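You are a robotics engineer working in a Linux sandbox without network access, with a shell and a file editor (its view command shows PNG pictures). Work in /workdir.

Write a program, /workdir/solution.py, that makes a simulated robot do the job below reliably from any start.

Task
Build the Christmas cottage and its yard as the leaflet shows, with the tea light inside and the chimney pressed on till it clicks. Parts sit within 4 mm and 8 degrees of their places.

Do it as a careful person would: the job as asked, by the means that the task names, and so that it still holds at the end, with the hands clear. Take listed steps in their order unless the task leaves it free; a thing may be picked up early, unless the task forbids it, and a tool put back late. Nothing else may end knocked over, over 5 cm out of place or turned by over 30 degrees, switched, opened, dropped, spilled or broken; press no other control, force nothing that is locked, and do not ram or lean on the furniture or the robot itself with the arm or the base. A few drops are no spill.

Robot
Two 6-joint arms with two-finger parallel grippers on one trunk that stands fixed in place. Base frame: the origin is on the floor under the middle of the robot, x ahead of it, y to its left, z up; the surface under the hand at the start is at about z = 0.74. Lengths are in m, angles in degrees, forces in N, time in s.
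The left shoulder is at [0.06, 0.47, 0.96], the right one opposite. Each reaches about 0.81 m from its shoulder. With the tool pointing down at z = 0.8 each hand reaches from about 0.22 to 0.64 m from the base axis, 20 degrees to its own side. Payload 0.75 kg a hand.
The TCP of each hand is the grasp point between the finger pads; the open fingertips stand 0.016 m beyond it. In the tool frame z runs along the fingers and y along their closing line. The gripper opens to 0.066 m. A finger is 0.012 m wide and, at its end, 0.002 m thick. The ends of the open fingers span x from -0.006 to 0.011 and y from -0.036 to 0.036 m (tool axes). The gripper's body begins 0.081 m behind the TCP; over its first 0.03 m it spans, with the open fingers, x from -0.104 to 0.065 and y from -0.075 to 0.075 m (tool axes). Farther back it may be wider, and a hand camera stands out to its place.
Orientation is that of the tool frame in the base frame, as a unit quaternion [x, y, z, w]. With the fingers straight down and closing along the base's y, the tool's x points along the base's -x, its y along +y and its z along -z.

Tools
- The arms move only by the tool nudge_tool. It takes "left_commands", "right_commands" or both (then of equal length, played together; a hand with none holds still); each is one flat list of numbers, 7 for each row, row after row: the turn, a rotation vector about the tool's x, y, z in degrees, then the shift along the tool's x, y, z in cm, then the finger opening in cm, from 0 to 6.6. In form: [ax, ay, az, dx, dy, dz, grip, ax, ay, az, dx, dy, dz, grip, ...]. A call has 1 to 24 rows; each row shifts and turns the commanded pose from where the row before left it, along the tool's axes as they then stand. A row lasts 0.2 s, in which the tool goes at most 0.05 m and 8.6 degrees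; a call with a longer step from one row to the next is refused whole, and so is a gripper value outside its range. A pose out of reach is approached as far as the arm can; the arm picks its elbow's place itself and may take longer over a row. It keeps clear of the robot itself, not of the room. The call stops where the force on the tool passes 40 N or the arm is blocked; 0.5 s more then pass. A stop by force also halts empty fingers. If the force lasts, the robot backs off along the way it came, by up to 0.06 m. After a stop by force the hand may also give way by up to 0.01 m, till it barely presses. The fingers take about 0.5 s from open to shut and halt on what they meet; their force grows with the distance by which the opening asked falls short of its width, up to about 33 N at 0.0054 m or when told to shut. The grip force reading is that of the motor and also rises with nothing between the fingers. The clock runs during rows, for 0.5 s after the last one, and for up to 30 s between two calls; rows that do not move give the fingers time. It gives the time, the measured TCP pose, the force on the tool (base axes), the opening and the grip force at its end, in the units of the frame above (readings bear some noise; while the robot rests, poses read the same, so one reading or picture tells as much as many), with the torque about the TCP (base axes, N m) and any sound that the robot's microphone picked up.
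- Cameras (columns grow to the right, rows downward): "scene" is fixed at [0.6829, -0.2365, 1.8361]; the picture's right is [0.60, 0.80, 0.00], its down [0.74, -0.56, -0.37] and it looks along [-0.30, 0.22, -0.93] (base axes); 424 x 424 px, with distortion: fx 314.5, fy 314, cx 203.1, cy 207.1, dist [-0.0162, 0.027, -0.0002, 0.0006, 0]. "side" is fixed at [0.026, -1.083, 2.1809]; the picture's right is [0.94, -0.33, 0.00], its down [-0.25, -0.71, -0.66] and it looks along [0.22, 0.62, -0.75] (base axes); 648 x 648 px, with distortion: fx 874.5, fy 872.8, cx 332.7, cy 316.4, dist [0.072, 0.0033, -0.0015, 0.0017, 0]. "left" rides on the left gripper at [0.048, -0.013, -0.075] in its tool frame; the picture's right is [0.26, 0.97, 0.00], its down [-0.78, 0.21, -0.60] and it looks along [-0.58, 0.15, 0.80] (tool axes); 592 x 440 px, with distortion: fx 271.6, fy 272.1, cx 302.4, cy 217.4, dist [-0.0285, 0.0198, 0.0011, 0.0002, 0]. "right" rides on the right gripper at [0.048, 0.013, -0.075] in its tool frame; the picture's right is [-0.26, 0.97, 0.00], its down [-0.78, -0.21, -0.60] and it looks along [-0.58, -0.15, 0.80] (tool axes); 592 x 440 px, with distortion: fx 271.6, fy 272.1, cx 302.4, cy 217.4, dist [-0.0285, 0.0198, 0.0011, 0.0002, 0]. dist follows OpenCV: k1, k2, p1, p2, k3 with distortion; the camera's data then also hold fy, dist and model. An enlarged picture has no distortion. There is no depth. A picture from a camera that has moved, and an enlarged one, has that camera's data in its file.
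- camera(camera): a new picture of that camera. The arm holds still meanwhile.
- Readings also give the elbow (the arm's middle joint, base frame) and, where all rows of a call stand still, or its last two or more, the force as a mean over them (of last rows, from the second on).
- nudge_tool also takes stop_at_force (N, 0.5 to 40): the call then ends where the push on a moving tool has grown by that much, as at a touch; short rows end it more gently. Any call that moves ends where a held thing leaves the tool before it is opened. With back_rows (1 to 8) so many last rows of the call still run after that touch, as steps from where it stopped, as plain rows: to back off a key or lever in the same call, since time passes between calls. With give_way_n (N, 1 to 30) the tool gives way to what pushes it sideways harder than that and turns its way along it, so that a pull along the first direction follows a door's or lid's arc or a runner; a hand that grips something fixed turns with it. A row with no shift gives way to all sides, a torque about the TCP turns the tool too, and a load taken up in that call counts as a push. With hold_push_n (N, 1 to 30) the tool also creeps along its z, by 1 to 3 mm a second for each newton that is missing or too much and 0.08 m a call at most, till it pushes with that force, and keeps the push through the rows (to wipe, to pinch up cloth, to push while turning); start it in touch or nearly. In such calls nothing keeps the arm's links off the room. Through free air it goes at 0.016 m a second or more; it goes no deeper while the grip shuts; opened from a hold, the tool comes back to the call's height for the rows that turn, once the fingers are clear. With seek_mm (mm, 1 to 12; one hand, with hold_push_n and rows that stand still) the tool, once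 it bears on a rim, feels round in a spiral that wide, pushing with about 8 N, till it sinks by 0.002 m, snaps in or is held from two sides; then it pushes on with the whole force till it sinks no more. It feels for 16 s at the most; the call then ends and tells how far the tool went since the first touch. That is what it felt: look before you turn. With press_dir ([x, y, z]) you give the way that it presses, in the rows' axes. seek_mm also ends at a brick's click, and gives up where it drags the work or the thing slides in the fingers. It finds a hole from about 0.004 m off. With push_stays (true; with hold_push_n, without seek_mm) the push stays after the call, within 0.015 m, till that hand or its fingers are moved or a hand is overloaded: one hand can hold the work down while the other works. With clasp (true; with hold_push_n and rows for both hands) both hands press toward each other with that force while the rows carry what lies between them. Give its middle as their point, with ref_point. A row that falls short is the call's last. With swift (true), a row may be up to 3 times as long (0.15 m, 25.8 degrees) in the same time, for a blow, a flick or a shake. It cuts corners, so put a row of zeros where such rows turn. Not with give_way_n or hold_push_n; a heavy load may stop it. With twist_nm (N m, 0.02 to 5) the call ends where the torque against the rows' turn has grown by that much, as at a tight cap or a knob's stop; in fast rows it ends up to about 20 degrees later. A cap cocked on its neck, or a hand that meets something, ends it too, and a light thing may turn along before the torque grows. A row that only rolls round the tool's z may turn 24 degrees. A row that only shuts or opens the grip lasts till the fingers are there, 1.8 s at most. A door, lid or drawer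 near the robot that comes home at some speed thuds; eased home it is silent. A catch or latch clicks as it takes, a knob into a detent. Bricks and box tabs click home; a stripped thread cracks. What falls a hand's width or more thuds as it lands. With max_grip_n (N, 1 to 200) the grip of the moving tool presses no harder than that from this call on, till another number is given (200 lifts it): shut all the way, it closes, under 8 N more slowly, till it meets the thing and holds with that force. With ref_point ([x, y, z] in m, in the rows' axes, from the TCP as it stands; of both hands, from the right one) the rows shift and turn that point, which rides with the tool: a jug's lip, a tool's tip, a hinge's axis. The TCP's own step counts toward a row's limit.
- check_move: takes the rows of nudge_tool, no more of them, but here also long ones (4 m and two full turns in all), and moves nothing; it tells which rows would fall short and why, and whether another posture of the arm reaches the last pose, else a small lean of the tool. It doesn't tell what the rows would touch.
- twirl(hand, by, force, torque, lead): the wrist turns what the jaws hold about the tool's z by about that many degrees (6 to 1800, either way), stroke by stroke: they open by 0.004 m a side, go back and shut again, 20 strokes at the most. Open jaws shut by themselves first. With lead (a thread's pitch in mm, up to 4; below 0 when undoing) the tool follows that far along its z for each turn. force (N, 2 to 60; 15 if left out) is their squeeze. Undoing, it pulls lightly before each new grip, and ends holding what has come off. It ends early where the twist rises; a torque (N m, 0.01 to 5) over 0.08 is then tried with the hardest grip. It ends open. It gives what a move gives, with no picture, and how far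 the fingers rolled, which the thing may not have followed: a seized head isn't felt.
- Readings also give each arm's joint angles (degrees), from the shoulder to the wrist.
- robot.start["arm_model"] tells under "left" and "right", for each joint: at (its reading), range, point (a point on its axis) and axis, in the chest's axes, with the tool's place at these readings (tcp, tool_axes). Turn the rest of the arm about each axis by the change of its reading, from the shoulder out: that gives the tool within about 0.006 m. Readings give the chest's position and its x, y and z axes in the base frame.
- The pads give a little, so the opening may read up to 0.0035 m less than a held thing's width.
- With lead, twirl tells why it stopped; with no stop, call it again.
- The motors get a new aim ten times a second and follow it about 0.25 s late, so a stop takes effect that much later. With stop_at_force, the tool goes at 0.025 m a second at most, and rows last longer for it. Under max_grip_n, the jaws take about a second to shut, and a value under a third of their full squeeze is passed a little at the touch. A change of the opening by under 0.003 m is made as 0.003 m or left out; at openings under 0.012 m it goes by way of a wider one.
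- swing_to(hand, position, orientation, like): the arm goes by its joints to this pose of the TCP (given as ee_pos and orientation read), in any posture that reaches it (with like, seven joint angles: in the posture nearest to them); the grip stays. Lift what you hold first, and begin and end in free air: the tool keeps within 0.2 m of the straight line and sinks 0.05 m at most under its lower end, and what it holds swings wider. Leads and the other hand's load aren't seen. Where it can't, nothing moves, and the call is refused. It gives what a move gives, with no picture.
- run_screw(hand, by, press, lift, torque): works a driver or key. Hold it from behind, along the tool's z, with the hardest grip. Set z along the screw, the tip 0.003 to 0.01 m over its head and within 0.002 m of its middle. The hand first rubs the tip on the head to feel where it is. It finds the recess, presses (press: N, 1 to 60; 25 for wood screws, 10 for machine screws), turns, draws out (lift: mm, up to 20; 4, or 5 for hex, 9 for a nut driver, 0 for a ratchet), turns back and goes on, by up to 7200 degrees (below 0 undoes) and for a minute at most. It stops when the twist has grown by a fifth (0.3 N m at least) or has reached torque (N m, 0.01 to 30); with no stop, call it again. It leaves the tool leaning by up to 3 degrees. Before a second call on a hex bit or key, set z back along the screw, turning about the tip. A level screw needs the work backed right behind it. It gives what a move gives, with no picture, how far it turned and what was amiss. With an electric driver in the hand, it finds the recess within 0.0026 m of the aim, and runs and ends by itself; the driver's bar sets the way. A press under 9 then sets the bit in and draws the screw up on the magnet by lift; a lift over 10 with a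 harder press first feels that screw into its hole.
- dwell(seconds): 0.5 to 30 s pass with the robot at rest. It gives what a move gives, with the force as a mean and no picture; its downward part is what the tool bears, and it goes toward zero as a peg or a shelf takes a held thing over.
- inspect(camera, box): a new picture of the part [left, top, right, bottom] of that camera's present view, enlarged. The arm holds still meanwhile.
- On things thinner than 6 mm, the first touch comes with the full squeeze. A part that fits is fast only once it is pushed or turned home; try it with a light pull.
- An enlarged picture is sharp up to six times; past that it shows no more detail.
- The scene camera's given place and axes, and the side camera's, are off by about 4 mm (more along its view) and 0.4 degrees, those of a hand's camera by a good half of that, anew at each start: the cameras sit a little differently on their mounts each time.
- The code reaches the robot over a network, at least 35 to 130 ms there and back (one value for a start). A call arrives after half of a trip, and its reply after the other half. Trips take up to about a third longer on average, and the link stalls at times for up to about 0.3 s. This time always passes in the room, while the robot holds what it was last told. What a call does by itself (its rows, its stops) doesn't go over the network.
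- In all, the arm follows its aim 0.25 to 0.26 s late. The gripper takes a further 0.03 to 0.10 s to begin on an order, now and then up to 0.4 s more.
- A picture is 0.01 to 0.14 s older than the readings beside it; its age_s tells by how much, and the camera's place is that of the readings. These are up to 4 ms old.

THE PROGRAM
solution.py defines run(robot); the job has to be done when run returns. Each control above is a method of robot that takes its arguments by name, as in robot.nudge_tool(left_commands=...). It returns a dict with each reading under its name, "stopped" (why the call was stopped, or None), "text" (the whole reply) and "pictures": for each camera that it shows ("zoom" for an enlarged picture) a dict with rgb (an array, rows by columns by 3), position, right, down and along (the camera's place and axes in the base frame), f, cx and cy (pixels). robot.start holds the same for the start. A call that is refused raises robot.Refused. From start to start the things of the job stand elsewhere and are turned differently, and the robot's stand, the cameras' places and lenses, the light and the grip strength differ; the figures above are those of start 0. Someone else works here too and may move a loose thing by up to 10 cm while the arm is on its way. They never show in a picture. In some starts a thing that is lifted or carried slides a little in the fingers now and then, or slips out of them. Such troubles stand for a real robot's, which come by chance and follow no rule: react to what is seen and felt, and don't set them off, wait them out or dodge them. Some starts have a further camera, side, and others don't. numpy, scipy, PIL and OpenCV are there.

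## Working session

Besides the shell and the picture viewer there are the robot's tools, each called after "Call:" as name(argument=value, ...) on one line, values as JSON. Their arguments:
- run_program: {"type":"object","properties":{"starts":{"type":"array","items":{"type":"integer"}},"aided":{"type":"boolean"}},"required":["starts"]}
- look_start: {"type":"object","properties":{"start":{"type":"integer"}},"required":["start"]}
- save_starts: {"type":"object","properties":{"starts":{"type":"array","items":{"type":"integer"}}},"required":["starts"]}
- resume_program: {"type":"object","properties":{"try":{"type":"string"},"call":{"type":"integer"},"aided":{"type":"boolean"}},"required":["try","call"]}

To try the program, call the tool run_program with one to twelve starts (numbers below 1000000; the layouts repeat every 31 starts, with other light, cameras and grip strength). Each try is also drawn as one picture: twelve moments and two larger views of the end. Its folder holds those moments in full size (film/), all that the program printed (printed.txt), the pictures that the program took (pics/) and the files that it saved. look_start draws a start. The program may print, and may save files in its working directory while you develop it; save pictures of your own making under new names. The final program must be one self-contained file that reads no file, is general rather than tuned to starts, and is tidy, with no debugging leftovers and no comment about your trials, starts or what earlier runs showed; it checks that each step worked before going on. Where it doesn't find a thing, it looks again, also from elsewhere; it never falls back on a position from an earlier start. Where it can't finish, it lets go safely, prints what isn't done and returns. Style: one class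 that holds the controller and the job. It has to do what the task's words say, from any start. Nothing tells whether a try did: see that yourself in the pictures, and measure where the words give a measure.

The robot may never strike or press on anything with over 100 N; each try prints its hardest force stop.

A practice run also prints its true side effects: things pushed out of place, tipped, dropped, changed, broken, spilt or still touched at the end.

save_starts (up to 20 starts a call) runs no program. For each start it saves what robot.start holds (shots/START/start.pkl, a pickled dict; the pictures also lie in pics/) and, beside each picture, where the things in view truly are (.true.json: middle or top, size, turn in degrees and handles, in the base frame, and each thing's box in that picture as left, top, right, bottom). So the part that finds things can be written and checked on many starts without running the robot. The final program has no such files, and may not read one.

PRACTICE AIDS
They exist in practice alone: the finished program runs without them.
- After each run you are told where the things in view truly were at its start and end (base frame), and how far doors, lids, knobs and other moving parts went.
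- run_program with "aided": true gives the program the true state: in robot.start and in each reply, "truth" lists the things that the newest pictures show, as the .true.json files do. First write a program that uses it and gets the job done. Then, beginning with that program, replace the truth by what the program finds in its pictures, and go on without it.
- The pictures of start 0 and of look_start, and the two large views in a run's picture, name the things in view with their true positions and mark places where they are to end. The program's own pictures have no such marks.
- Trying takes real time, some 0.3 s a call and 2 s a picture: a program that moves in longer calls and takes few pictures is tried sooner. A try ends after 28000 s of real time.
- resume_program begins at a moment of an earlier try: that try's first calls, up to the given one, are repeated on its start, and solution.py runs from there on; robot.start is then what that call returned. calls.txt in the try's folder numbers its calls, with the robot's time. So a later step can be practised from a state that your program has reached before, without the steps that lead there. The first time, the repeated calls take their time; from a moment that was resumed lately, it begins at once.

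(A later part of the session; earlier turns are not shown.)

```bash
cd /workdir && sed -n 1,270p src/d_control.py
```

```text
# ---------------------------------------------------------------- the controller and the job

SAG = np.array([[0, 1.45, 0.45, 0, 0.1, 0], [0, 2, 1, 0, 0, 0]]) * DEG                  # at half a metre's reach, and per metre
PLAY = np.array([[0.16, 1.25, 0.4, 0.04, 0.15, 0.12], [0, 1.5, 0.3, 0, 0, 0]]) * DEG  # half the dead band, likewise
BREAKAWAY = np.array([0.15, 0.1, 0.3, 0.3, 0.4, 0.3]) * DEG                           # the step that takes up all the play
SCATTER = np.array([0.05, 0.17, 0.3, 0.1, 0.18, 0.1]) * DEG                           # of the lag, from move to move
STIFFNESS = np.array([43, 265, 227, 10, 37, 10])                                      # N m per radian
OFFSETS, STAND, LOCAL, MOUNT = (slice(start, start + 6) for start in range(0, 24, 6))
LOCAL_SPREAD = spread_of(1.0, 0.22)
ARM_SPREAD = linalg.block_diag(np.diag((np.array([1, 1, 1, 3, 2.5, 3]) * DEG) ** 2),
                               spread_of(5, 0.4), LOCAL_SPREAD, spread_of(2.5, 0.25))
ARM_DOUBT = 0.02 * ARM_SPREAD * (np.arange(24) < MOUNT.start)
SEATED = spread_of((0.6, 0.6, 0.3), (0.7, 0.7, 1.5))
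ROUGHLY = spread_of((12, 12, 0.4), (0.05, 0.05, 4))
WIDE, FULL_SQUEEZE = 0.066, 200
TABLE_TOP = 0.74
FINEST = 0.28 * MM                                            # the size of a pixel past which enlarging is of no use
PADS = np.array([3, 0, 8]) * MM                               # the middle of the pads, in the tool frame
TABLE_GRID = np.stack(np.meshgrid(np.arange(0.1, 1.0, 0.005), np.arange(-0.9, 0.9, 0.005), [TABLE_TOP]), -1)[:, :, 0]
OUTLOOKS = [(0.45, 0.28, 0.42, 55, 12), (0.38, 0.16, 0.32, 70, 40), (0.57, 0.2, 0.34, 58, 30),  # x, y, distance, angles
            (0.38, 0.45, 0.33, 70, 0), (0.62, 0.42, 0.35, 58, 0)]
BENCH = fixture(box("hand", (-300, 165), (-620, 620), (790, 836), False))             # on which the arms stand
NOWHERE = flat(0, 0, -5000)
HANDOVER_COST, STOPOVER_COST, MAKESHIFT_COST = 5, 5, 5
FLAT_FOOTED = ("tea light", "chimney", "roof")
PANELS = ("gable", "window wall", "door wall")
TRIES = 5
TOW_FORCE = 9
ATTITUDES = Rotation.from_quat(np.random.default_rng(0).normal(size=(3000, 4))).as_matrix()


def grip_pose(point, depth, spin, tilt):
    """The tool's pose with a point that far from its fingertips. A positive tilt lowers the hand's camera."""
    rotation = turn(Z * spin * DEG) @ turn(-Y * tilt * DEG) @ DOWN
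    return pose(rotation, point - rotation @ [PADS[0], 0, 0.017 - depth])


def swivelled(tool, angles):
    """The tool's pose turned about its pads, by a rotation vector in its own axes and in degrees."""
    return tool @ pose(turn(angles * DEG), PADS) @ pose(None, -PADS)


def eye_pose(arm, target, distance, elevation, azimuth):
    """The tool's pose from which its camera sees a target past the fingers."""
    sight = turn(Z * azimuth * DEG) @ turn(Y * elevation * DEG) @ X
    rotation = turn(Z * (azimuth - 15 * SIDE[arm.hand]) * DEG) @ turn(Y * (elevation - 68) * DEG) @ DOWN
    return pose(rotation, target - sight * distance - rotation @ arm.lens[:3, 3])


def part(kind, entry, holds, turns, spins=(0, 180), play=8, gentle=None, ends=()):
    """How a kind of part is handled, from millimetres and degrees.

    entry: how far over its seat it begins to go in; holds: where it may be taken, each as x, z, its width there,
    the distance from the fingertips and a cost; turns: in how many ways round it fits; spins: from which
    sides it can be taken; play: the room that is left to each open finger; gentle: by their numbers, the squeeze
    for holds that are frail, or on a cone that would be squeezed out; ends: holds from its top to its foot, for
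    when it lies, each as z, its length there and the distance from the fingertips.
    """
    tilts = [sign * tilt for tilt in (10, 20, 30, 38, 45, 52, 60, 75, 90, 105, 120, 135, 150) for sign in (1, -1)] + [0]
    ways = [(grip_pose(np.array([x, 0, z]) * MM, depth * MM, spin, tilt), width, cost + ((tilt - 15) / 35) ** 2, rank)
            for rank, (x, z, width, depth, cost) in enumerate(holds) for spin in ((0,) if turns > 4 else spins) for tilt in tilts]
    ways += [(pose(turn(X * side * DEG), Z * z * MM) @ grip_pose(Z * abs(tilt) / 14 * MM, depth * MM, spin, tilt), width, 5, len(holds))
             for z, width, depth in ends for spin in (0, 180)
             for side, tilt in ([(90, 0)] if turns > 4 else product((90, -90), (0, 20, -20, 40, -40)))]
    grips = [Record(pose=tool, width=width * MM, opening=min((width + 2 * play) * MM, WIDE), cost=cost, rank=rank,
                    squeeze=(gentle or {}).get(rank, FULL_SQUEEZE), lean=0)
             for tool, width, cost, rank in ways if gap(fingers(tool, (width + 4) * MM), [thing(kind, np.eye(4))], MM) > 0]
    return Record(kind=kind, entry=entry * MM, grips=sorted(grips, key=lambda grip: grip.cost), turns=turns, round=turns > 4)


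def altered(record, **changes):
    return Record(**{**vars(record), **changes})


PARTS = {handling.kind: handling for handling in (
    part("post", 15, [(0, 58, 18, 13, 0), (0, 25, 18, 3, 1)], 1, spins=(0, 90, 180, 270)),
    part("gable", 70, [(0, 88, 4, 13, 0), (-20, 68, 4, 9, 1), (20, 68, 4, 9, 1)], 2),
    part("window wall", 70, [(0, 60, 4, 13, 0), *[(x, 62, 4, 9, 1) for x in (-30, 30, -16, 16)]], 2),
    part("door wall", 70, [(0, 63, 4, 13, 0), *[(x, 62, 4, 9, 1) for x in (-30, 30, -16, 16)]], 2),
    part("roof", 12, [(0, 55, 14, 6, 0), (-35, 55, 14, 6, 1), (35, 55, 14, 6, 1)], 2),
    part("fence", 12, [(0, 23, 6, 13, 0), (-28, 25, 9, 9, 1), (28, 25, 9, 9, 1)], 2, ends=[(18, 32, 2)]),
    part("tea light", 5, [(0, 13.5, 38, 5, 0), (0, 9, 38, 9, 1)], 24, play=7, gentle={0: 12, 1: 12, 2: 12}, ends=[(9, 18, -7)]),
    part("chimney", 12, [(0, 28.5, 21, 7, 0), (0, 13, 17, 5, 1), (0, 6, 17, 5, 1)], 24, ends=[(15.5, 31, 4)]),
    part("green tree", 12, [(0, 20, 41, 7, 0), (0, 64, 25, 9, 0), (0, 88, 15, 8, 1.5), (0, 4, 22, 6, 2)], 24,
         play=9, gentle={1: 10, 2: 10}),
    part("red tree", 12, [(0, 20, 37, 7, 0), (0, 52, 25, 9, 0), (0, 71, 15, 8, 1.5), (0, 4, 22, 6, 2)], 24,
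         play=9, gentle={1: 8, 2: 8}),
    part("pink tree", 12, [(0, 20, 33, 7, 0), (0, 40, 25, 9, 0), (0, 58, 14, 6, 5), (0, 4, 22, 6, 2)], 24,
         play=9, gentle={1: 5, 2: 5}),
    part("snowman", 12, [(0, 39, 23, 10, 0), (0, 15, 32, 8, 1), (0, 52, 22, 8, 1)], 24),
    part("lamp", 12, [(0, 76, 19, 11, 0), (0, 7, 15, 5, 1), (0, 38, 5.4, 9, 1)], 24))}
BOARDS = ("base", "board", "rack")
STOCK = {
    "rack": [*[(f"post {index + 1}", "post", (x, -110)) for index, x in enumerate((98, 32, -34, -100))],
             ("gable 1", "gable", (-85, 10)), ("gable 2", "gable", (-85, 85)),
             ("door wall", "door wall", (-65, -50)), ("window wall", "window wall", (65, -50))],
    "board": [("snowman", "snowman", BOARD_HOLES["snowman"]), ("lamp", "lamp", BOARD_HOLES["lamp"]),
              ("fence 1", "fence", (75, -50)), ("fence 2", "fence", (75, -105))],
}
LOOSE = ("roof", "green tree", "pink tree", "red tree", "tea light", "chimney")
LEAFLET = [                                                   # picture by picture: each part, on what it goes, and where
    [(f"post {index + 1}", "base", flat(x, y, 0, 90 * index)) for index, (x, y) in enumerate(SOCKETS)],
    [("tea light", "base", flat(0, 35))],
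    [("gable 1", "base", flat(53, 35, 0, 90)), ("gable 2", "base", flat(-53, 35, 0, 90))],
    [("window wall", "base", flat(0, 72))],
    [("door wall", "base", flat(0, -2))],
    [("roof", "base", flat(0, 35, 62))],
    [("chimney", "roof", flat(0, 0, 60.5))],
    [(name, "base", flat(*YARD_HOLES[name])) for name in ("green tree", "pink tree", "red tree")],
    [(name, "base", flat(*YARD_HOLES[name])) for name in ("snowman", "lamp")],
    [("fence 1", "base", flat(-58, -86)), ("fence 2", "base", flat(58, -86))],
]
STEPS = sum(LEAFLET, [])


def stances(kind):
    """The ways in which a thing may rest: rotations, and for each how deep it sits in a hole."""
    if kind in BOARDS + ("roof",):
        ways = [(yaw, tilt, 0, 0) for yaw in range(0, 360, 10) for tilt in ((0, 12) if kind == "roof" else (0,))]
    else:
        spins, sink = ((0,) if PARTS[kind].round else (0, 90, 180, 270)), -SHAPES[kind].skin[:, 2].min()
        ways = [(yaw, tilt, spin, 0) for yaw in range(0, 360, 20) for tilt in (45, 90, 104, 135) for spin in spins]
        ways += [(yaw, tilt, 0, depth) for yaw in range(0, 360, 360 if PARTS[kind].round else 15)
                 for tilt, depth in ((0, 0), (0, sink), (180, 0))]
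    ways = np.array(ways, float)
    return Rotation.from_euler("ZXZ", ways[:, :3], degrees=True).as_matrix(), ways[:, 3]


def ways_round(frame, turns):
    """The poses that a part with that much symmetry can't be told from; a round one's first has its y axis level."""
    start = np.arctan2(frame[2, 1], frame[2, 0]) / DEG if turns > 4 else 0
    return [frame @ flat(0, 0, 0, start + 360 * index / turns) for index in range(turns)]


def fallen_grips(item):
    """Grips for a wall that has fallen over, each with its pose once the wall has come straight between the fingers.

    One finger goes under an edge; or, where the jaws just span the wall, they take it from edge to edge.
    """
    def by_edge(point, inward, side, lean, offset):
        rotation = turn(np.cross(up, inward) * lean * DEG) @ np.c_[np.cross(side * up, inward), side * up, inward]
        return pose(rotation, point - rotation @ [PADS[0], -side * offset, 0.007])

    body, up, usual = item.shape.solids[0], Y * np.sign(item.pose[2, 1]), PARTS[item.kind].grips[0]
    for plane in body.planes[np.abs(body.planes[:, 1]) < 0.5]:
        ends = body.corners[(body.corners @ plane[:3] + plane[3] > -0.1 * MM) & (body.corners @ up < 0)]
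        for share, side, lean in product((0.2, 0.35, 0.5, 0.65, 0.8), (1, -1), range(0, 56, 5)):
            edge = ([share, 1 - share] @ ends, -plane[:3], side)
            yield altered(usual, pose=by_edge(*edge, lean, 0.012), straight=by_edge(*edge, 0, 0.002), opening=0.03, room=MM,
                          rank=-1, cost=(lean / 25) ** 2 + 2 * abs(share - 0.5) - plane[2] + 3 * item.faults.count(-1))
    for z, spin, tilt in product((48, 35, 60), (90, 270), (0, 15, -15)) if np.ptp(body.corners[:, 0]) < WIDE else ():
        tool = pose(tip_over(Z, up), Z * z * MM) @ grip_pose(Z * abs(tilt) / 14 * MM, 1.7 * MM, spin, tilt)
        yield altered(usual, pose=tool, straight=tool, width=np.ptp(body.corners[:, 0]), opening=WIDE, room=0,
                      rank=-2, cost=5 + abs(z - 48) / 12 + abs(tilt) / 5 + item.faults.count(-2))


def tipping(first, second):
    """The twist from one pose to another, apart from any turn about their z axes."""
    return np.r_[second[:3, 3] - first[:3, 3], turn_of(tip_over(first[:3, 2], second[:3, 2]))]


def difference(kind, first, second):
    """The twist from one pose of a thing to another, apart from what its symmetry hides."""
    if kind in PARTS and PARTS[kind].round:
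        return tipping(first, second)
    return min((twist_between(frame, second) for frame in ways_round(first, PARTS[kind].turns if kind in PARTS else 1)), key=norm)


def backed(tool, distance):
    return shifted(tool, -distance * tool[:3, 2])


def on_edge(item, rotation):
    """The pose of a thing that is turned like this and just touches the plane z = 0."""
    return pose(rotation, -Z * (item.shape.skin @ rotation[2]).min())


@contextmanager
def supposing(items, shift):
    """For a while, some things are thought to be shifted."""
    frames = [item.pose for item in items]
    for item in items:
        item.pose = shifted(item.pose, shift)
    yield
    for item, frame in zip(items, frames):
        item.pose = frame


class Trouble(Exception):
    """A step did not work."""


class Builder:
    """Keeps one joint estimate of the arms' errors and of all things' poses, and builds the kit by it."""

    def __init__(self, robot):
        self.robot, self.spread, self.things, self.fixed, self.arms = robot, np.zeros((0, 0)), {}, [], {}
        self.moment, self.clicked, self.rack_home = 0, False, None
        for hand in SIDE:
            self.arms[hand] = Record(hand=hand, slot=self.allot(ARM_SPREAD), error=np.zeros(24), joints=None, grip=WIDE, load=None)
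        self.scene = Record(slot=self.allot(spread_of(6, 0.4)), error=np.zeros(6))
        self.read(robot.start)
        for hand, arm in self.arms.items():
            self.restart(arm)
            arm.lens = inverse(tool_at(hand, arm.joints)) @ view_of(robot.start["pictures"][hand]).pose

    # ------------------------------------------------------------ the estimate

    def allot(self, spread):
        start = len(self.spread)
        self.spread = linalg.block_diag(self.spread, spread)
        return slice(start, len(self.spread))

    def add(self, name, kind, frame, spread, parent=None):
        item = self.things[name] = thing(kind, frame, name)
        item.slot, item.holder, item.sure, item.done, item.faults = self.allot(spread), None, parent is not None, False, []
        self.put(item, frame, spread, parent)
        return item

    def rebind(self, item, slopes, spread):
        """From now on the item's error is these slopes times the other errors, plus one of its own."""
        rows = slopes @ self.spread
        self.spread[item.slot], self.spread[:, item.slot] = rows, rows.T
        self.spread[item.slot, item.slot] = rows @ slopes.T + spread

    def put(self, item, frame, spread, parent=None):
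        """Notes that the item stands there, as far as its parent stands where it is thought to."""
        self.rebind(item, self.slopes(parent, frame[:3, 3]), spread)
        item.pose, item.parent = frame, parent

    def loosen(self, item, spread):
        """Allows for a move of the item, and with it of all that stands on it."""
        slopes = np.zeros((len(self.spread), 6))
        for other in self.things.values():
            carrier = other
            while carrier and carrier is not item:
                carrier = carrier.parent
            if carrier:
                slopes[other.slot] = lever(other.pose[:3, 3] - item.pose[:3, 3])
        self.spread += slopes @ spread @ slopes.T

    def slopes(self, body, point):
        """How the errors move a thing, an arm's tool or nothing, as a twist at that point."""
        result = np.zeros((6, len(self.spread)))
        if body is None:
            return result
        if hasattr(body, "hand"):
            _, points, axes = chain(body.hand, body.joints + body.error[OFFSETS])
            result[:, body.slot.start:body.slot.start + 18] = np.c_[
                np.c_[np.cross(axes, point - points), axes].T, lever(point - points[0]), lever(point - body.tool[:3, 3])]
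            return result
        result = self.slopes(body.holder, point)
        if body.slot:
            result[:, body.slot] = lever(point - body.pose[:3, 3]) @ both(body.holder.tool[:3, :3] if body.holder else np.eye(3))
        return result

    def camera_slopes(self, shot, point):
        result = self.slopes(shot.arm, point)
        reach = lever(point - shot.views[0].pose[:3, 3])
        if shot.arm:
            result[:, shot.arm.slot.stop - 6:shot.arm.slot.stop] = reach @ both(shot.arm.tool[:3, :3])
        else:
            result[:, self.scene.slot] = reach
        return result

    def correct(self, slopes, expected, change, left):
        """Takes in a measurement: it changed something that had covariance `expected`, and `left` remains."""
        gain = self.spread @ slopes.T @ np.linalg.inv(expected)
        self.spread -= gain @ (expected - left) @ gain.T
        self.spread = (self.spread + self.spread.T) / 2
```

```bash
cd /workdir && sed -n 271,530p src/d_control.py
```

```text
        change = gain @ change
        for body in [*self.arms.values(), self.scene]:
            body.error = body.error + change[body.slot]
        for item in self.things.values():
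            if not item.holder:
                item.pose = twisted(item.pose, change[item.slot])
            elif PARTS[item.kind].round or item.kind == "post":   # the flat pads tell a post's turn better than pictures do
                item.hold = twisted(item.hold, tipping(item.hold, twisted(item.hold, change[item.slot])))
            else:
                item.hold = twisted(item.hold, change[item.slot])
        self.refresh()

    def stand(self, arm):
        foot = pose(None, shoulder(arm.hand))
        return twisted(foot, arm.error[STAND]) @ inverse(foot)

    def true_tool(self, arm, joints):
        return twisted(self.stand(arm) @ tool_at(arm.hand, joints + arm.error[OFFSETS]), arm.error[LOCAL])

    def joints_to(self, arm, tool):
        """What the joints read when the tool truly is there, or None where it can't be."""
        joints = joints_for(arm.hand, inverse(self.stand(arm)) @ twisted(tool, -arm.error[LOCAL]))
        return None if joints is None else joints - arm.error[OFFSETS]

    def refresh(self):
        for arm in self.arms.values():
            arm.tool = self.true_tool(arm, arm.joints)
            if arm.load:
                arm.load.pose = arm.tool @ arm.load.hold

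    def note_joints(self, arm, reading):
        """Takes in a pose reading. What was known of the arm's local error fades as it moves on.

        Near full stretch, the wrist's errors may tell without those of the other joints, which elsewhere make up for them.
        """
        joints = joints_for(arm.hand, reading)
        if arm.joints is not None:
            bare = tool_at(arm.hand, joints + arm.error[OFFSETS] * [0, 0, 0, 1, 1, 1])
            stray = np.clip(1.5 - joints[2] / (30 * DEG), 0, 0.5) * (twist_between(self.true_tool(arm, joints), bare) + arm.error[LOCAL])
            keep = np.exp(-norm(joints - arm.joints) / 0.8)
            local = slice(arm.slot.start + LOCAL.start, arm.slot.start + LOCAL.stop)
            arm.error[LOCAL] *= keep
            self.spread[local] *= keep
            self.spread[:, local] *= keep
            self.spread[local, local] += (1 - keep ** 2) * (LOCAL_SPREAD + np.outer(stray, stray))
        arm.joints = joints

    def read(self, reply):
        for hand, arm in self.arms.items():
            self.note_joints(arm, pose(Rotation.from_quat(reply[hand + "_orientation"]).as_matrix(), reply[hand + "_ee_pos"]))
            arm.opening = reply[hand + "_opening"]
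        self.moment += 1
        self.clicked |= any(sound in reply["text"] for sound in ("snap", "click"))
        self.refresh()
        return reply

    def ask(self, control, arm=None, **arguments):
        """Calls one of the robot's controls; `arm` is the one that it moves, if any."""
        try:
            return control(**arguments)
        except self.robot.Refused as refusal:
            if arm:
                self.restart(arm)
            raise Trouble(f"the robot refused: {refusal}") from refusal

    # ------------------------------------------------------------ looking

    def shoot(self, camera, box=None):
        reply = self.ask(self.robot.inspect, camera=camera, box=box) if box else self.ask(self.robot.camera, camera=camera)
        view = view_of(reply["pictures"]["zoom" if box else camera])
        shot = Record(camera=camera, arm=self.arms.get(camera), views=[view], given=view.pose, moment=self.moment)
        if shot.arm:
            shot.arm.view = view
            self.note_joints(shot.arm, view.pose @ inverse(shot.arm.lens))
            self.refresh()
        return self.aimed(shot)

    def aimed(self, shot):
        """Gives the shot's views the camera's pose and the hands' poses as they are now thought to have been."""
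        for view in shot.views:
            if not shot.arm:
                view.pose = twisted(shot.given, self.scene.error)
            if shot.moment == self.moment:
                view.hands = [piece for arm in self.arms.values() for piece in (
                    fingers(arm.tool, arm.opening) if arm is shot.arm else arm_things(arm.hand, arm.tool, arm.opening))]
                if shot.arm:
                    view.pose = shot.arm.tool @ twisted(shot.arm.lens, shot.arm.error[MOUNT])
        return shot

    def enlarge(self, shot, points):
        """Adds an enlarged picture of those points to the shot."""
        view = shot.views[0]
        pixels = np.clip(project(view, points), 0, view.size - 1)
        finest = FINEST * view.focal[0] / norm(points.mean(0) - view.pose[:3, 3])
        size = view.size * np.clip(((np.ptp(pixels, axis=0) + 24) / view.size).max(), np.clip(finest, 1 / 6, 1), 1)
        corner = np.clip((pixels.min(0) + pixels.max(0) - size) / 2, 0, view.size - size)
        shot.views += self.shoot(shot.camera, [int(edge) for edge in (*corner, *(corner + size))]).views
        return self.aimed(shot)

    def others(self, *spared):
        """The room and all things but these."""
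        return [item for item in [*self.things.values(), *self.fixed] if not any(item is other for other in spared)]

    def fit(self, shot, targets, others=None):
        """Finds the edges of some things in the shot, near where they are expected."""
        others, views = others or self.others(*targets), self.aimed(shot).views
        slopes = np.vstack([self.slopes(item, item.pose[:3, 3]) - self.camera_slopes(shot, item.pose[:3, 3])
                            for item in targets])
        expected = slopes @ self.spread @ slopes.T + np.kron(np.eye(len(targets)), spread_of(0.15, 0.1))
        start = search(views[0], others, targets, expected)
        start = align(views[:1], others, targets, expected, start, (7, 4)).change
        result = align(views, others, targets, expected, start, (5, 2.5) if len(views) > 1 else (2.5,))
        return altered(result, slopes=slopes, expected=expected, share=(result.found + 4) / (result.seen + 4),
                       overall=(result.found.sum() + 15) / (result.seen.sum() + 20))

    def refit(self, shot, targets, result):
        """After a poor fit: tries with more doubt, and keeps that doubt if it gives a good one.

        Where two boards are amiss alike, the arm is to blame.
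        """
        boards = sum(seen > 30 for item, seen in zip(targets, result.seen) if item.kind in BOARDS)
        for blame in (False, True)[:2 if shot.arm and boards > 1 else 1]:
            spread = self.spread.copy()
            self.doubt()
            if blame:
                self.spread[shot.arm.slot, shot.arm.slot] += 15 * ARM_DOUBT
            wider = self.fit(shot, targets)
            if wider.overall > max(result.overall + 0.1, 0.8):
                return wider
            self.spread = spread
        return result

    def observe(self, shot, targets, others=None):
        """Corrects the estimate by the things that show where expected; gives the share of their edges that is found.

        For an arm that is still little known, only a clear fit counts.
        """
        result, turns = self.fit(shot, targets, others), self.slopes(shot.arm, 0 * Z)[3:]
        least = 0.78 if self.fixed and np.trace(turns @ self.spread @ turns.T) > (1.5 * DEG) ** 2 else 0
        if self.fixed and result.overall < 0.75:
            result = self.refit(shot, targets, result)
        shares, whole = {}, result.seen.sum()
        while True:
            shares.update({item.name: share for item, share, seen in zip(targets, result.share, result.seen) if seen >= 12})
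            amiss = result.share < 0.48
            if not amiss.any() and result.found.sum() >= max(15, 0.35 * whole) and result.overall > least:
                self.correct(result.slopes, result.expected, result.change, result.spread)
                self.aimed(shot)
                return shares
            targets = [item for item, bad, seen in zip(targets, amiss, result.seen) if amiss.any() and seen and not bad]
            if not targets:
                return dict.fromkeys(shares, 0)
            result = self.fit(shot, targets, others)

    def observe_all(self, shots, targets=None):
        """Observes some things, or all whose poses are known, in each shot; gives each one's best share."""
        found = [self.observe(shot, targets or [item for item in self.things.values() if item.sure]) for shot in shots]
        return {name: max(shares.get(name, 0) for shares in found) for name in set().union(*found)}

    def calibrate(self, arm):
        """Finds how the hand's camera sits, from the open fingertips in its picture."""
        shot = self.shoot(arm.hand)
        shot.moment, shot.views[0].hands = None, []
        tips = [thing(kind, arm.tool @ pose(None, side * Y * arm.opening / 2))
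                for kind, side in (("fingertip", 1), ("other fingertip", -1))]
        for tip in tips:
            tip.holder, tip.slot = arm, None
        self.observe(shot, tips, [thing("backdrop", arm.tool)])

    # ------------------------------------------------------------ moving

    def send(self, arm, aims, rest=0, **options):
        """Plays one row for each of these joint aims, then some that stand still."""
        rows = []
        for joints in aims:
            step = inverse(arm.command) @ tool_at(arm.hand, joints)
            rows.append(np.round(np.r_[turn_of(step[:3, :3]) / DEG, step[:3, 3] * 100], 2))
            arm.command, arm.aim = arm.command @ pose(turn(rows[-1][:3] * DEG), rows[-1][3:] / 100), joints
        rows = [[*map(float, row), round(arm.grip * 100, 2)] for row in rows + [np.zeros(6)] * rest]
        for start in range(0, len(rows), 24):
            options[arm.hand + "_commands"] = sum(rows[start:start + 24], [])
            reply = self.read(self.ask(self.robot.nudge_tool, arm, **options))
            if reply["stopped"]:
                self.restart(arm)
                break
        for other in self.arms.values():
            if other.load and other.opening < 1 * MM:
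                item = self.unload(other, spread_of(20, 20))
                item.faults.append(item.grip.rank)
                item.sure, item.pose = False, pose(item.pose[:3, :3], [*item.pose[:2, 3], TABLE_TOP])
                raise Trouble(f"the {item.name} slipped out of the fingers")
        return reply

    def unload(self, arm, spread, parent=None):
        item = arm.load
        item.holder = arm.load = None
        self.put(item, item.pose, spread, parent)
        return item

    def restart(self, arm):
        """At the start and after a stop, the robot's command is about where the tool is."""
        arm.aim, arm.command = arm.joints, tool_at(arm.hand, arm.joints)
        arm.bias, arm.doubt, arm.synced = np.zeros(6), np.full(6, DEG ** 2), False

    def swing(self, arm, goal):
        """Takes the arm through free air to a pose, after which the robot's command is exactly known."""
        joints = joints_for(arm.hand, goal)
        self.read(self.ask(self.robot.swing_to, arm, hand=arm.hand, like=np.insert(joints / DEG, 2, 0).tolist(),
                           position=goal[:3, 3].tolist(), orientation=Rotation.from_matrix(goal[:3, :3]).as_quat().tolist()))
        arm.aim, arm.command, arm.bias, arm.synced = joints, goal, np.zeros(6), True

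    def follow(self, arm, path, pace=0.035, rest=1, free=True, **options):
        """Takes the joints' readings along a path, making up for their sag and play; in free air it learns the rest."""
        aims, aim, last, first = [], arm.aim, arm.joints, arm.joints
        for joints in path:
            reach = [1, norm((chain(arm.hand, joints)[1][4] - shoulder(arm.hand))[:2]) - 0.5]
            way = np.clip((joints - last) / BREAKAWAY, -1, 1)
            goal = joints - arm.bias - reach @ SAG + way * (reach @ PLAY)
            step = twist_between(tool_at(arm.hand, aim), tool_at(arm.hand, goal))
            count = int(max(norm(step[:3]) / pace, norm(step[3:]) / (7 * DEG), norm(goal - aim) / (12 * DEG))) + 1
            aims += [aim + (goal - aim) * (index + 1) / count for index in range(count)]
            aim, last = goal, joints
        reply = self.send(arm, aims, rest, **options)
        if free and not reply["stopped"]:
            arm.doubt += (0.2 * SCATTER) ** 2 + 4 * SCATTER ** 2 * min(norm(last - first), 1)
            gain = arm.doubt / (arm.doubt + SCATTER ** 2 + ((1 - np.abs(way)) * (reach @ PLAY)) ** 2)
            arm.bias, arm.doubt = arm.bias + gain * (arm.joints - last), arm.doubt * (1 - gain)
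        return reply

    def line(self, arm, start, goal, pace=0.03):
        """The joints' readings along a straight line of the tool."""
        step = twist_between(start, goal)
        count = int(max(norm(step[:3]) / pace, norm(step[3:]) / (6.5 * DEG))) + 1
        path = [self.joints_to(arm, between(start, goal, index / count)) for index in range(count + 1)]
        if any(joints is None for joints in path) or np.abs(np.diff(path, axis=0)).max() > 60 * DEG:
            raise Trouble("a place is out of reach")
        return path[1:]

    def move(self, arm, goal, pace=0.03, **options):
        return self.follow(arm, self.line(arm, arm.tool, goal, pace), pace * 1.15, **options)

    def press(self, arm, start, force, shift):
        """Bears down with about that force more than at the aim `start` with a shift, and with none sideways."""
        tool, points, axes = chain(arm.hand, arm.joints)
        start = start + np.linalg.solve(np.c_[np.cross(axes, tool[:3, 3] - points), axes].T, np.r_[shift, 0 * Z])
        goal = start - force * np.cross(axes, carry(tool, PADS) - points)[:, 2] / STIFFNESS
        count = int(norm(twist_between(arm.command, tool_at(arm.hand, goal))[:3]) / 0.005) + 1
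        return self.send(arm, [arm.aim + (goal - arm.aim) * (index + 1) / count for index in range(count)], 1)

    def set_grip(self, arm, opening, **options):
        arm.grip = float(np.clip(opening, 0, WIDE))
        return self.send(arm, [], 3, **options)
```

```bash
cd /workdir && cat src/e_plan.py
```

```text
    # ------------------------------------------------------------ planning ways

    def partner(self, arm):
        return next(other for other in self.arms.values() if other is not arm)

    def strain(self, arm, *tools):
        """How awkward some postures are: infinite where the arm can't take them, or not one after the other."""
        total, last = 0, None
        for joints in (self.joints_to(arm, tool) for tool in tools):
            if joints is None or np.any(joints < JOINT_LOW) or np.any(joints > JOINT_HIGH):
                return np.inf
            _, _, elbow, _, wrist, roll = joints / DEG
            if last is not None and abs(roll - last) > 90:
                return np.inf
            total, last = total + (max(55 - elbow, 0) / 20) ** 2 + (max(35 - wrist, 0) / 20) ** 2, roll
        return total

    def bulk(self, arm, tool):
        """The arm with its load, were its tool there."""
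        load = [thing(arm.load.kind, tool @ arm.load.hold)] if arm.load else []
        return arm_things(arm.hand, tool, max(arm.opening, arm.grip)) + load

    def obstacles(self, arm):
        other = self.partner(arm)
        return self.others(arm.load) + arm_things(other.hand, other.tool, other.opening)

    def passable(self, arm, path, margin):
        """Whether a path keeps a margin from everything; near its ends the margin is less."""
        obstacles, tools = self.obstacles(arm), [self.true_tool(arm, joints) for joints in path]
        gone = np.cumsum([0] + [norm(twist_between(*pair) * [1, 1, 1, 0.12, 0.12, 0.12]) for pair in pairwise(tools)])
        ends = [max(gap(self.bulk(arm, tool), obstacles, margin), 0) - 3 * MM for tool in (tools[0], tools[-1])]
        needed = np.minimum(margin, np.minimum(ends[0] + 8 * margin * gone, ends[1] + 8 * margin * (gone[-1] - gone)))
        return all(gap(self.bulk(arm, tool), obstacles, need) >= need for tool, need in zip(tools, needed) if need > 0)

    def raised(self, arm, path, height):
        """A path led on up to a height, drawn in toward the shoulder as far as the reach demands."""
        tool, path = self.true_tool(arm, path[-1]), list(path)
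        inward = unit((shoulder(arm.hand) - tool[:3, 3]) * [1, 1, 0])
        while tool[2, 3] < height:
            options = [shifted(tool, 0.02 * Z + inward * step) for step in np.arange(0, 0.05, 0.004)]
            tool = next((option for option in options if self.strain(arm, option) < np.inf
                         and norm(self.joints_to(arm, option) - path[-1]) < 2), None)
            if tool is None:
                break
            path.append(self.joints_to(arm, tool))
        return path

    def exits(self, arm, tool, margin):
        """Short straight paths from a pose to where the arm can rise freely; the last of them stays where it is."""
        for shift in [0 * Z] + [distance * way for distance in (0.03, 0.06, 0.1) for way in (-tool[:3, 2], -X, X, -Y, Y)]:
            stages = [shifted(tool, share * shift) for share in np.linspace(0, 1, 1 + round(norm(shift) / 0.01))]
            if self.strain(arm, *stages[1:]) < np.inf:
                path = [self.joints_to(arm, stage) for stage in stages]
                if self.passable(arm, self.raised(arm, path, stages[-1][2, 3] + 0.09), margin):
                    yield path
        yield [self.joints_to(arm, tool)]

    def route(self, arm, goal, margin):
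        """A free path of the joints to a pose of the tool, or None."""
        def joined(first, second):
            for detour, height in product(([], [self.joints_to(arm, self.rest_pose(arm))]), (0, 0.88, 0.93, 0.98, 1.03, 1.08)):
                path, last = self.raised(arm, first, height), self.raised(arm, second, height)[::-1]
                for joints in detour + last[:1]:
                    span = joints - path[-1]
                    count = int(max(norm(span[:3]) / (3 * DEG), norm(span[3:]) / (6 * DEG))) + 1
                    path += [path[-1] + span * (index + 1) / count for index in range(count)]
                if self.passable(arm, path + last[1:], margin):
                    return path[1:] + last[1:]
            return None

        path = joined([arm.joints], [self.joints_to(arm, goal)])
        for ends in () if path else product(islice(self.exits(arm, arm.tool, margin), 2), islice(self.exits(arm, goal, margin), 1)):
            path = path or joined(*ends)
        return path

    def rest_pose(self, arm):
        return pose(DOWN, [0.25, 0.36 * SIDE[arm.hand], 1.04])

    def travel(self, arm, goal, alone=False, room=()):
        """Takes the tool to a pose. The other arm makes way if it is near the path, or near these further poses."""
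        if self.joints_to(arm, goal) is None:
            raise Trouble("a place is out of reach")
        other = self.partner(arm)
        path = self.route(arm, goal, 0.025)
        if not alone and (not path or any(gap(self.bulk(arm, tool), self.bulk(other, other.tool), 0.03) < 0.03
                                          for tool in (goal, *room))):
            if not self.withdraw(other) and self.withdraw(arm):
                self.withdraw(other)
            path = self.route(arm, goal, 0.025)
        for margin in (0.02, 0.012, 0.005):
            path = path or self.route(arm, goal, margin)
        if not path:
            raise Trouble("there is no free way")
        if self.follow(arm, path, rest=2)["stopped"]:
            raise Trouble("the arm was stopped on its way")

    def withdraw(self, arm):
        """Takes an arm out of the way; tells whether that worked."""
        with suppress(Trouble):
            self.travel(arm, self.rest_pose(arm), alone=True)
            return True
        return False

    def settle(self, arm, goal, slack, tries=4):
        """Corrects the tool till its pads are within some slack of their goal."""
        for _ in range(tries):
            error = lever(arm.tool[:3, :3] @ PADS) @ twist_between(arm.tool, goal)
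            if norm(error[:3]) < slack and norm(error[3:]) < 1.5 * DEG:
                break
            self.move(arm, goal)

    def viewpoints(self, arm, items, target, distance, axis=None, busy=(), elevation=35):
        """Poses from which a hand sees some things, if it can be along a level axis, each with its cost."""
        rows = np.vstack([np.c_[carry(item.pose, item.shape.patches[::4, :3]), item.shape.patches[::4, 3:6] @ item.pose[:3, :3].T]
                          for item in items])
        choices, views = [], []
        for azimuth in range(0, 360, 15):
            askew = 0 if axis is None else 2 * (1 - abs(turn(Z * azimuth * DEG)[:, 0] @ unit(axis * [1, 1, 0])))
            for slope in (25, 35, 47, 60):
                for scale in (1, 1.3, 1.6, 2):
                    tool = eye_pose(arm, target, distance * scale, slope, azimuth)
                    choices.append((self.strain(arm, tool) + askew + ((slope - elevation) / 35) ** 2 + 2 * (scale - 1), tool))
        others = self.others(*map(self.things.get, {item.name for item in items})) + list(busy)
        for cost, tool in sorted(choices, key=lambda choice: choice[0]):
            if cost >= min([view.cost + 1.5 for view in views] + [12]):
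                break
            if gap(arm_things(arm.hand, tool, WIDE), others + items, 0.03) >= 0.03:
                eye = (tool @ arm.lens)[:3, 3]
                rays = rows[:, :3] - eye
                weight = np.maximum(-(unit(rays) * rows[:, 3:]).sum(1), 0) / (0.02 + norm(rows[:, :3] - target))
                hidden = np.average(cast(others, eye, unit(rays))[0] < norm(rays) - 2 * MM, weights=weight + 1e-12)
                views.append(Record(arm=arm, tool=tool, cost=cost + 6 * hidden))
        return views

    def watch_from(self, views, alone=False):
        """Takes a hand to the best of these viewpoints to which there is a way. Gives its arm, or None."""
        for view in sorted(views, key=lambda view: view.cost)[:8]:
            if not alone or self.route(view.arm, view.tool, 0.02):
                view.arm.grip = WIDE
                self.travel(view.arm, view.tool, alone)
                return view.arm
        return None

    # ------------------------------------------------------------ planning grips

    def held_grip(self, item):
        return altered(item.grip, pose=inverse(item.hold))

    def easiest(self, arm, item, frames, grip, rise, bound=12):
        """Of several poses of a part, the one that is easiest to reach with this grip, as a link of a plan, or None.

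        Where the open fingers have no room, a narrower opening is tried.
        """
        obstacles, best = self.others(item), None
        tools = [(frame, frame @ grip.pose) for frame in frames]
        choices = [(self.strain(arm, tool) + (1 + tool[2, 2]) + 4 * tool[2, 1] ** 2, frame, tool)
                   for frame, tool in tools if tool[2, 2] < (0.2 if item.holder else 0.05) and abs(tool[2, 1]) < 0.5]
        for effort, frame, tool in sorted(choices, key=lambda choice: choice[0]):
            if effort >= bound:
                break
            effort += self.strain(arm, tool, shifted(tool, rise * Z)) - self.strain(arm, tool)
            for cost, opening in ((effort, grip.opening), (effort + 1, grip.width + 9 * MM), (effort + 4, grip.width + 4.5 * MM)):
                for height in (0.003 if item.holder else 0, 0.015, 0.04):
                    if cost < bound:
                        pieces = arm_things(arm.hand, shifted(tool, height * Z), opening)
                        far = gap(pieces[2:], obstacles + [moved(item, frame)], 0.03)
                        near = min(gap(pieces[:2], obstacles, 0.007), 2 * gap(pieces[:2], [moved(item, frame)], 0.004)) if far > 0.008 else 0
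                        cost += (1 - near / 0.007) ** 2 + 2 * (1 - far / 0.03) ** 2 if near > 0.001 else np.inf
                if cost < bound:
                    bound, best = cost, Record(arm=arm, grip=grip, frame=frame, opening=opening, cost=cost)
        return best

    def makeshift(self, item, frames, grips):
        """For a part that no proper grip reaches: a link with one that leans as little as can be, or None.

        What stands in a hole or in clips bears little of that.
        """
        best, most = Record(cost=16, grip=None), 5 if item.parent else 25
        grips = [altered(grip, pose=swivelled(grip.pose, lean * X + tilt * Y), lean=lean, cost=MAKESHIFT_COST + grip.cost + (lean / 12) ** 2)
                 for grip, lean, tilt in product(grips, range(-most, most + 1, 5), (0, 5, -5))]
        for grip, arm in product(sorted(grips, key=lambda grip: grip.cost), self.arms.values()):
            link = grip.cost < best.cost and self.easiest(arm, item, frames, grip, 0.04, best.cost - grip.cost)
            best = altered(link, cost=link.cost + grip.cost) if link else best
        return best.grip and best

    def free_places(self, item, around, margin):
        """Upright poses of a part on level ground and away from other things, those nearest to a point first."""
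        table, supports = self.fixed[0].shape.solids[0], self.supports()
        places, rim = TABLE_GRID[::4, ::4].reshape(-1, 3), item.shape.radius + margin / 2
        places = places[np.all((places > table.low + rim)[:, :2] & (places < table.high - rim)[:, :2], 1)]
        heights = ground(supports, places[:, None] + lattice((X, 1), (Y, 1)) * item.shape.radius)
        places = np.c_[places[:, :2], heights[:, 0]][np.ptp(heights, axis=1) < MM]
        for place in places[np.argsort(norm(places[:, :2] - around[:2]))]:
            probe = [moved(item, pose(None, place + (0.004 - item.shape.skin[:, 2].min()) * Z))]
            if gap(probe, supports, 0.003) >= 0.003 and gap(probe, self.others(item, *supports), margin) >= margin:
                yield shifted(probe[0].pose, -0.004 * Z)

    def stopovers(self, item):
        """Where a part can be stood to be taken anew, on level ground or in a free hole.

        Gives what bears it, its pose, and the slant at which it is put down: the squat tea light rights itself.
        """
        if item.kind in FLAT_FOOTED:
            spots = [carry(self.things["base"].pose, -0.06 * Y), [0.3, -0.05], [0.3, 0.05], [0.42, 0], [0.36, -0.25], [0.36, 0.25]]
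            frames = [frame for around in spots for frame in islice(self.free_places(item, np.array(around), 0.02), 1)]
            return [(None, frame, slant) for slant in ((0, 15, 30) if item.kind == "tea light" else (0,)) for frame in frames]
        holes = [(self.things[name], self.things[name].pose @ flat(*spot)) for name, spots in
                 (("base", YARD_HOLES), ("board", BOARD_HOLES)) for spot in spots.values() if item.kind in spots]
        return [(board, frame, 0) for board, frame in holes if norm(frame[:3, 3] - item.pose[:3, 3]) > 0.01
                and gap([moved(item, frame)], self.others(item, board, self.fixed[0]), 0.005) >= 0.005]

    def meeting(self, item, giver, taker):
        """How one hand can pass a part to the other: the cost, the part's pose and both grips, or None."""
        def hand(link, grip, back, opening):
            pieces = arm_things(link.arm.hand, backed(grip, back), opening)
            return pieces[:3] + pieces[4:]

        second, choices = taker.grip.pose, []
        for spin in range(0, 360, 30 if PARTS[item.kind].round else 360):
            first = flat(0, 0, 0, spin) @ giver.grip.pose
            room = 0.015 * (first[:3, 2] @ second[:3, 2] < 0.55)
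            for back in (0, 0.015, 0.035):
                if room > 0.004:
                    room = gap(hand(giver, first, 0, giver.grip.width), hand(taker, second, back, taker.grip.opening), room)
                if room > 0.004:
                    room = gap(hand(giver, first, back, giver.grip.opening), hand(taker, second, 0, taker.grip.width), room)
            if room > 0.004:
                choices.append((4 * (1 - room / 0.015) ** 2, first))
        best, obstacles = None, self.others(item)
        for cramp, first in sorted(choices, key=lambda choice: choice[0])[:3]:
            pairs = ((giver.arm, first), (taker.arm, second))
            merit = sum(ATTITUDES @ grip[:3, 2] @ [0.25, -0.5 * SIDE[arm.hand], -0.83] for arm, grip in pairs)
            for attitude in ATTITUDES[np.argsort(-merit)[:25]]:
                for place in ((0.33, 0, 1.0), (0.28, 0, 0.93), (0.4, 0, 1.05), (0.33, -0.15, 0.98), (0.33, 0.15, 1.02)):
                    frame = pose(attitude, place - attitude @ item.shape.middle)
                    cost = cramp + sum(self.strain(arm, frame @ grip, backed(frame @ grip, 0.06)) for arm, grip in pairs)
                    if cost < (best.cost - 0.1 if best else np.inf):
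                        bodies = [arm_things(arm.hand, frame @ grip, WIDE) for arm, grip in pairs]
                        if (gap(bodies[0] + bodies[1] + [moved(item, frame)], obstacles, 0.03) >= 0.03
                                and gap(bodies[0][2:], bodies[1][2:], 0.025) >= 0.025):
                            best = Record(cost=cost, frame=frame, hold=inverse(first), grip=taker.grip)
        return best

    def plan(self, item, goals, rise, final=True):
        """The next step in taking a part to one of some poses, or None.

        That is one grip for the whole way, or the first of some grips by the hands in turn, or a grip with which
        the part is stood somewhere else and taken anew. A hold that is gentle or has failed counts as worse.
        Unless the goal is final, any last grip will do.
        """
        def risk(grip):
            return (10 / grip.squeeze) ** 2 + 1.5 * item.faults.count(grip.rank)

        kind, arms, care = PARTS[item.kind], list(self.arms.values()), 1 if final else 0.1
        grips = sorted((altered(grip, cost=grip.cost + risk(grip)) for grip in kind.grips), key=lambda grip: grip.cost)
        held = item.holder and Record(arm=item.holder, cost=0, grip=self.held_grip(item))
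        choices = [(arm, grip) for grip in grips for arm in arms]
        source = Record(frames=ways_round(item.pose, kind.turns if kind.round else 1), rise=0.04, links={})
        goal, meetings = Record(frames=goals, rise=rise, links={}), {}

        def link(place, arm, grip):
            if held and place is source:
                return held
            if (arm.hand, id(grip)) not in place.links:
                place.links[arm.hand, id(grip)] = self.easiest(arm, item, place.frames, grip, place.rise)
            return place.links[arm.hand, id(grip)]

        def direct(first, second, weight, best):
            for arm, grip in [(held.arm, held.grip)] if held and first is source else choices:
                cost = weight * grip.cost
                start = cost < best.cost and link(first, arm, grip)
                end = start and cost + start.cost < best.cost and link(second, arm, grip)
                if end and cost + start.cost + end.cost < best.cost:
                    best = Record(start=start, end=end, meeting=None, stopover=False, cost=cost + start.cost + end.cost)
            return best

        def passing(giver, taker):
            if (id(giver), id(taker)) not in meetings:
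                meetings[id(giver), id(taker)] = self.meeting(item, giver, taker)
            return meetings[id(giver), id(taker)]

        def varied(links):
            holds = {}
            for each in sorted(links, key=lambda each: each.cost + each.grip.cost):
                holds.setdefault((each.arm.hand, each.grip.rank), []).append(each)
            return [each for alike in holds.values() for each in alike[:3]]

        best = direct(source, goal, care, Record(start=None, cost=np.inf))
        if best.start and (held or best.cost < HANDOVER_COST + 1):
            return best
        starts = [held] if held else list(filter(None, (link(source, *choice) for choice in choices)))
        ends = list(filter(None, (link(goal, *choice) for choice in choices)))
        if not starts:
            start = ends and self.makeshift(item, source.frames, [
                altered(grip, cost=risk(grip)) for grip in grips] if kind.round else grips)
            return Record(start=start) if start else None
        for board, frame, slant in self.stopovers(item) if ends and final else ():
            stop, toll = Record(frames=ways_round(frame, 12), rise=0.04, links={}), STOPOVER_COST + 2 * bool(board) + slant / 10
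            tilts = [on_edge(item, turn(Y * sign * slant * DEG)) for sign in (1, -1)]
            landing = Record(frames=[way @ tilt for way in stop.frames for tilt in tilts], rise=0.04, links={}) if slant else stop
            there = direct(source, landing, 1 if board else 0.2, Record(start=None, cost=best.cost - toll))
            onward = there.start and direct(stop, goal, care, Record(start=None, cost=best.cost - toll - there.cost))
            if onward and onward.start:
                best = altered(there, stopover=True, board=board, cost=toll + there.cost + onward.cost)
        chains = [(start, end) for start in starts for end in ends if start.arm is not end.arm]
        sidelong = sorted((grip for grip in grips if abs(grip.pose[2, 2]) < 0.6), key=lambda grip: abs(grip.pose[2, 2]) > 0.1)
        aids = {arm.hand: [Record(arm=self.partner(arm), grip=grip) for grip in sidelong] for arm in arms}
        chains += [(start, aid, end) for start, end in product(starts, varied(ends))
                   if start.arm is end.arm for aid in aids[start.arm.hand]]
        chains += [(start, *pair, end) for start, end in product(varied(starts), varied(ends))
                   if start.arm is not end.arm and item.kind in PANELS
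                   for pair in product(aids[start.arm.hand][:10], aids[end.arm.hand][:10])]
        costs = [links[0].cost + sum(HANDOVER_COST + risk(giver.grip) for giver in links[:-1]) + links[-1].cost
                 + care * links[-1].grip.cost for links in chains]
        for cost, links in sorted(zip(costs, chains), key=lambda chain: chain[0]):
            if cost > best.cost - (0.5 if len(links) == 2 else 3) or len(meetings) > (3000 if kind.round else 12000):
                break
            for taker, giver in pairwise(links[::-1]):
                cost = cost + passing(giver, taker).cost if cost < best.cost and passing(giver, taker) else np.inf
            if cost < best.cost:
                best = Record(start=links[0], end=links[-1], meeting=passing(*links[:2]), stopover=False, cost=cost)
        return best if best.start else None
```

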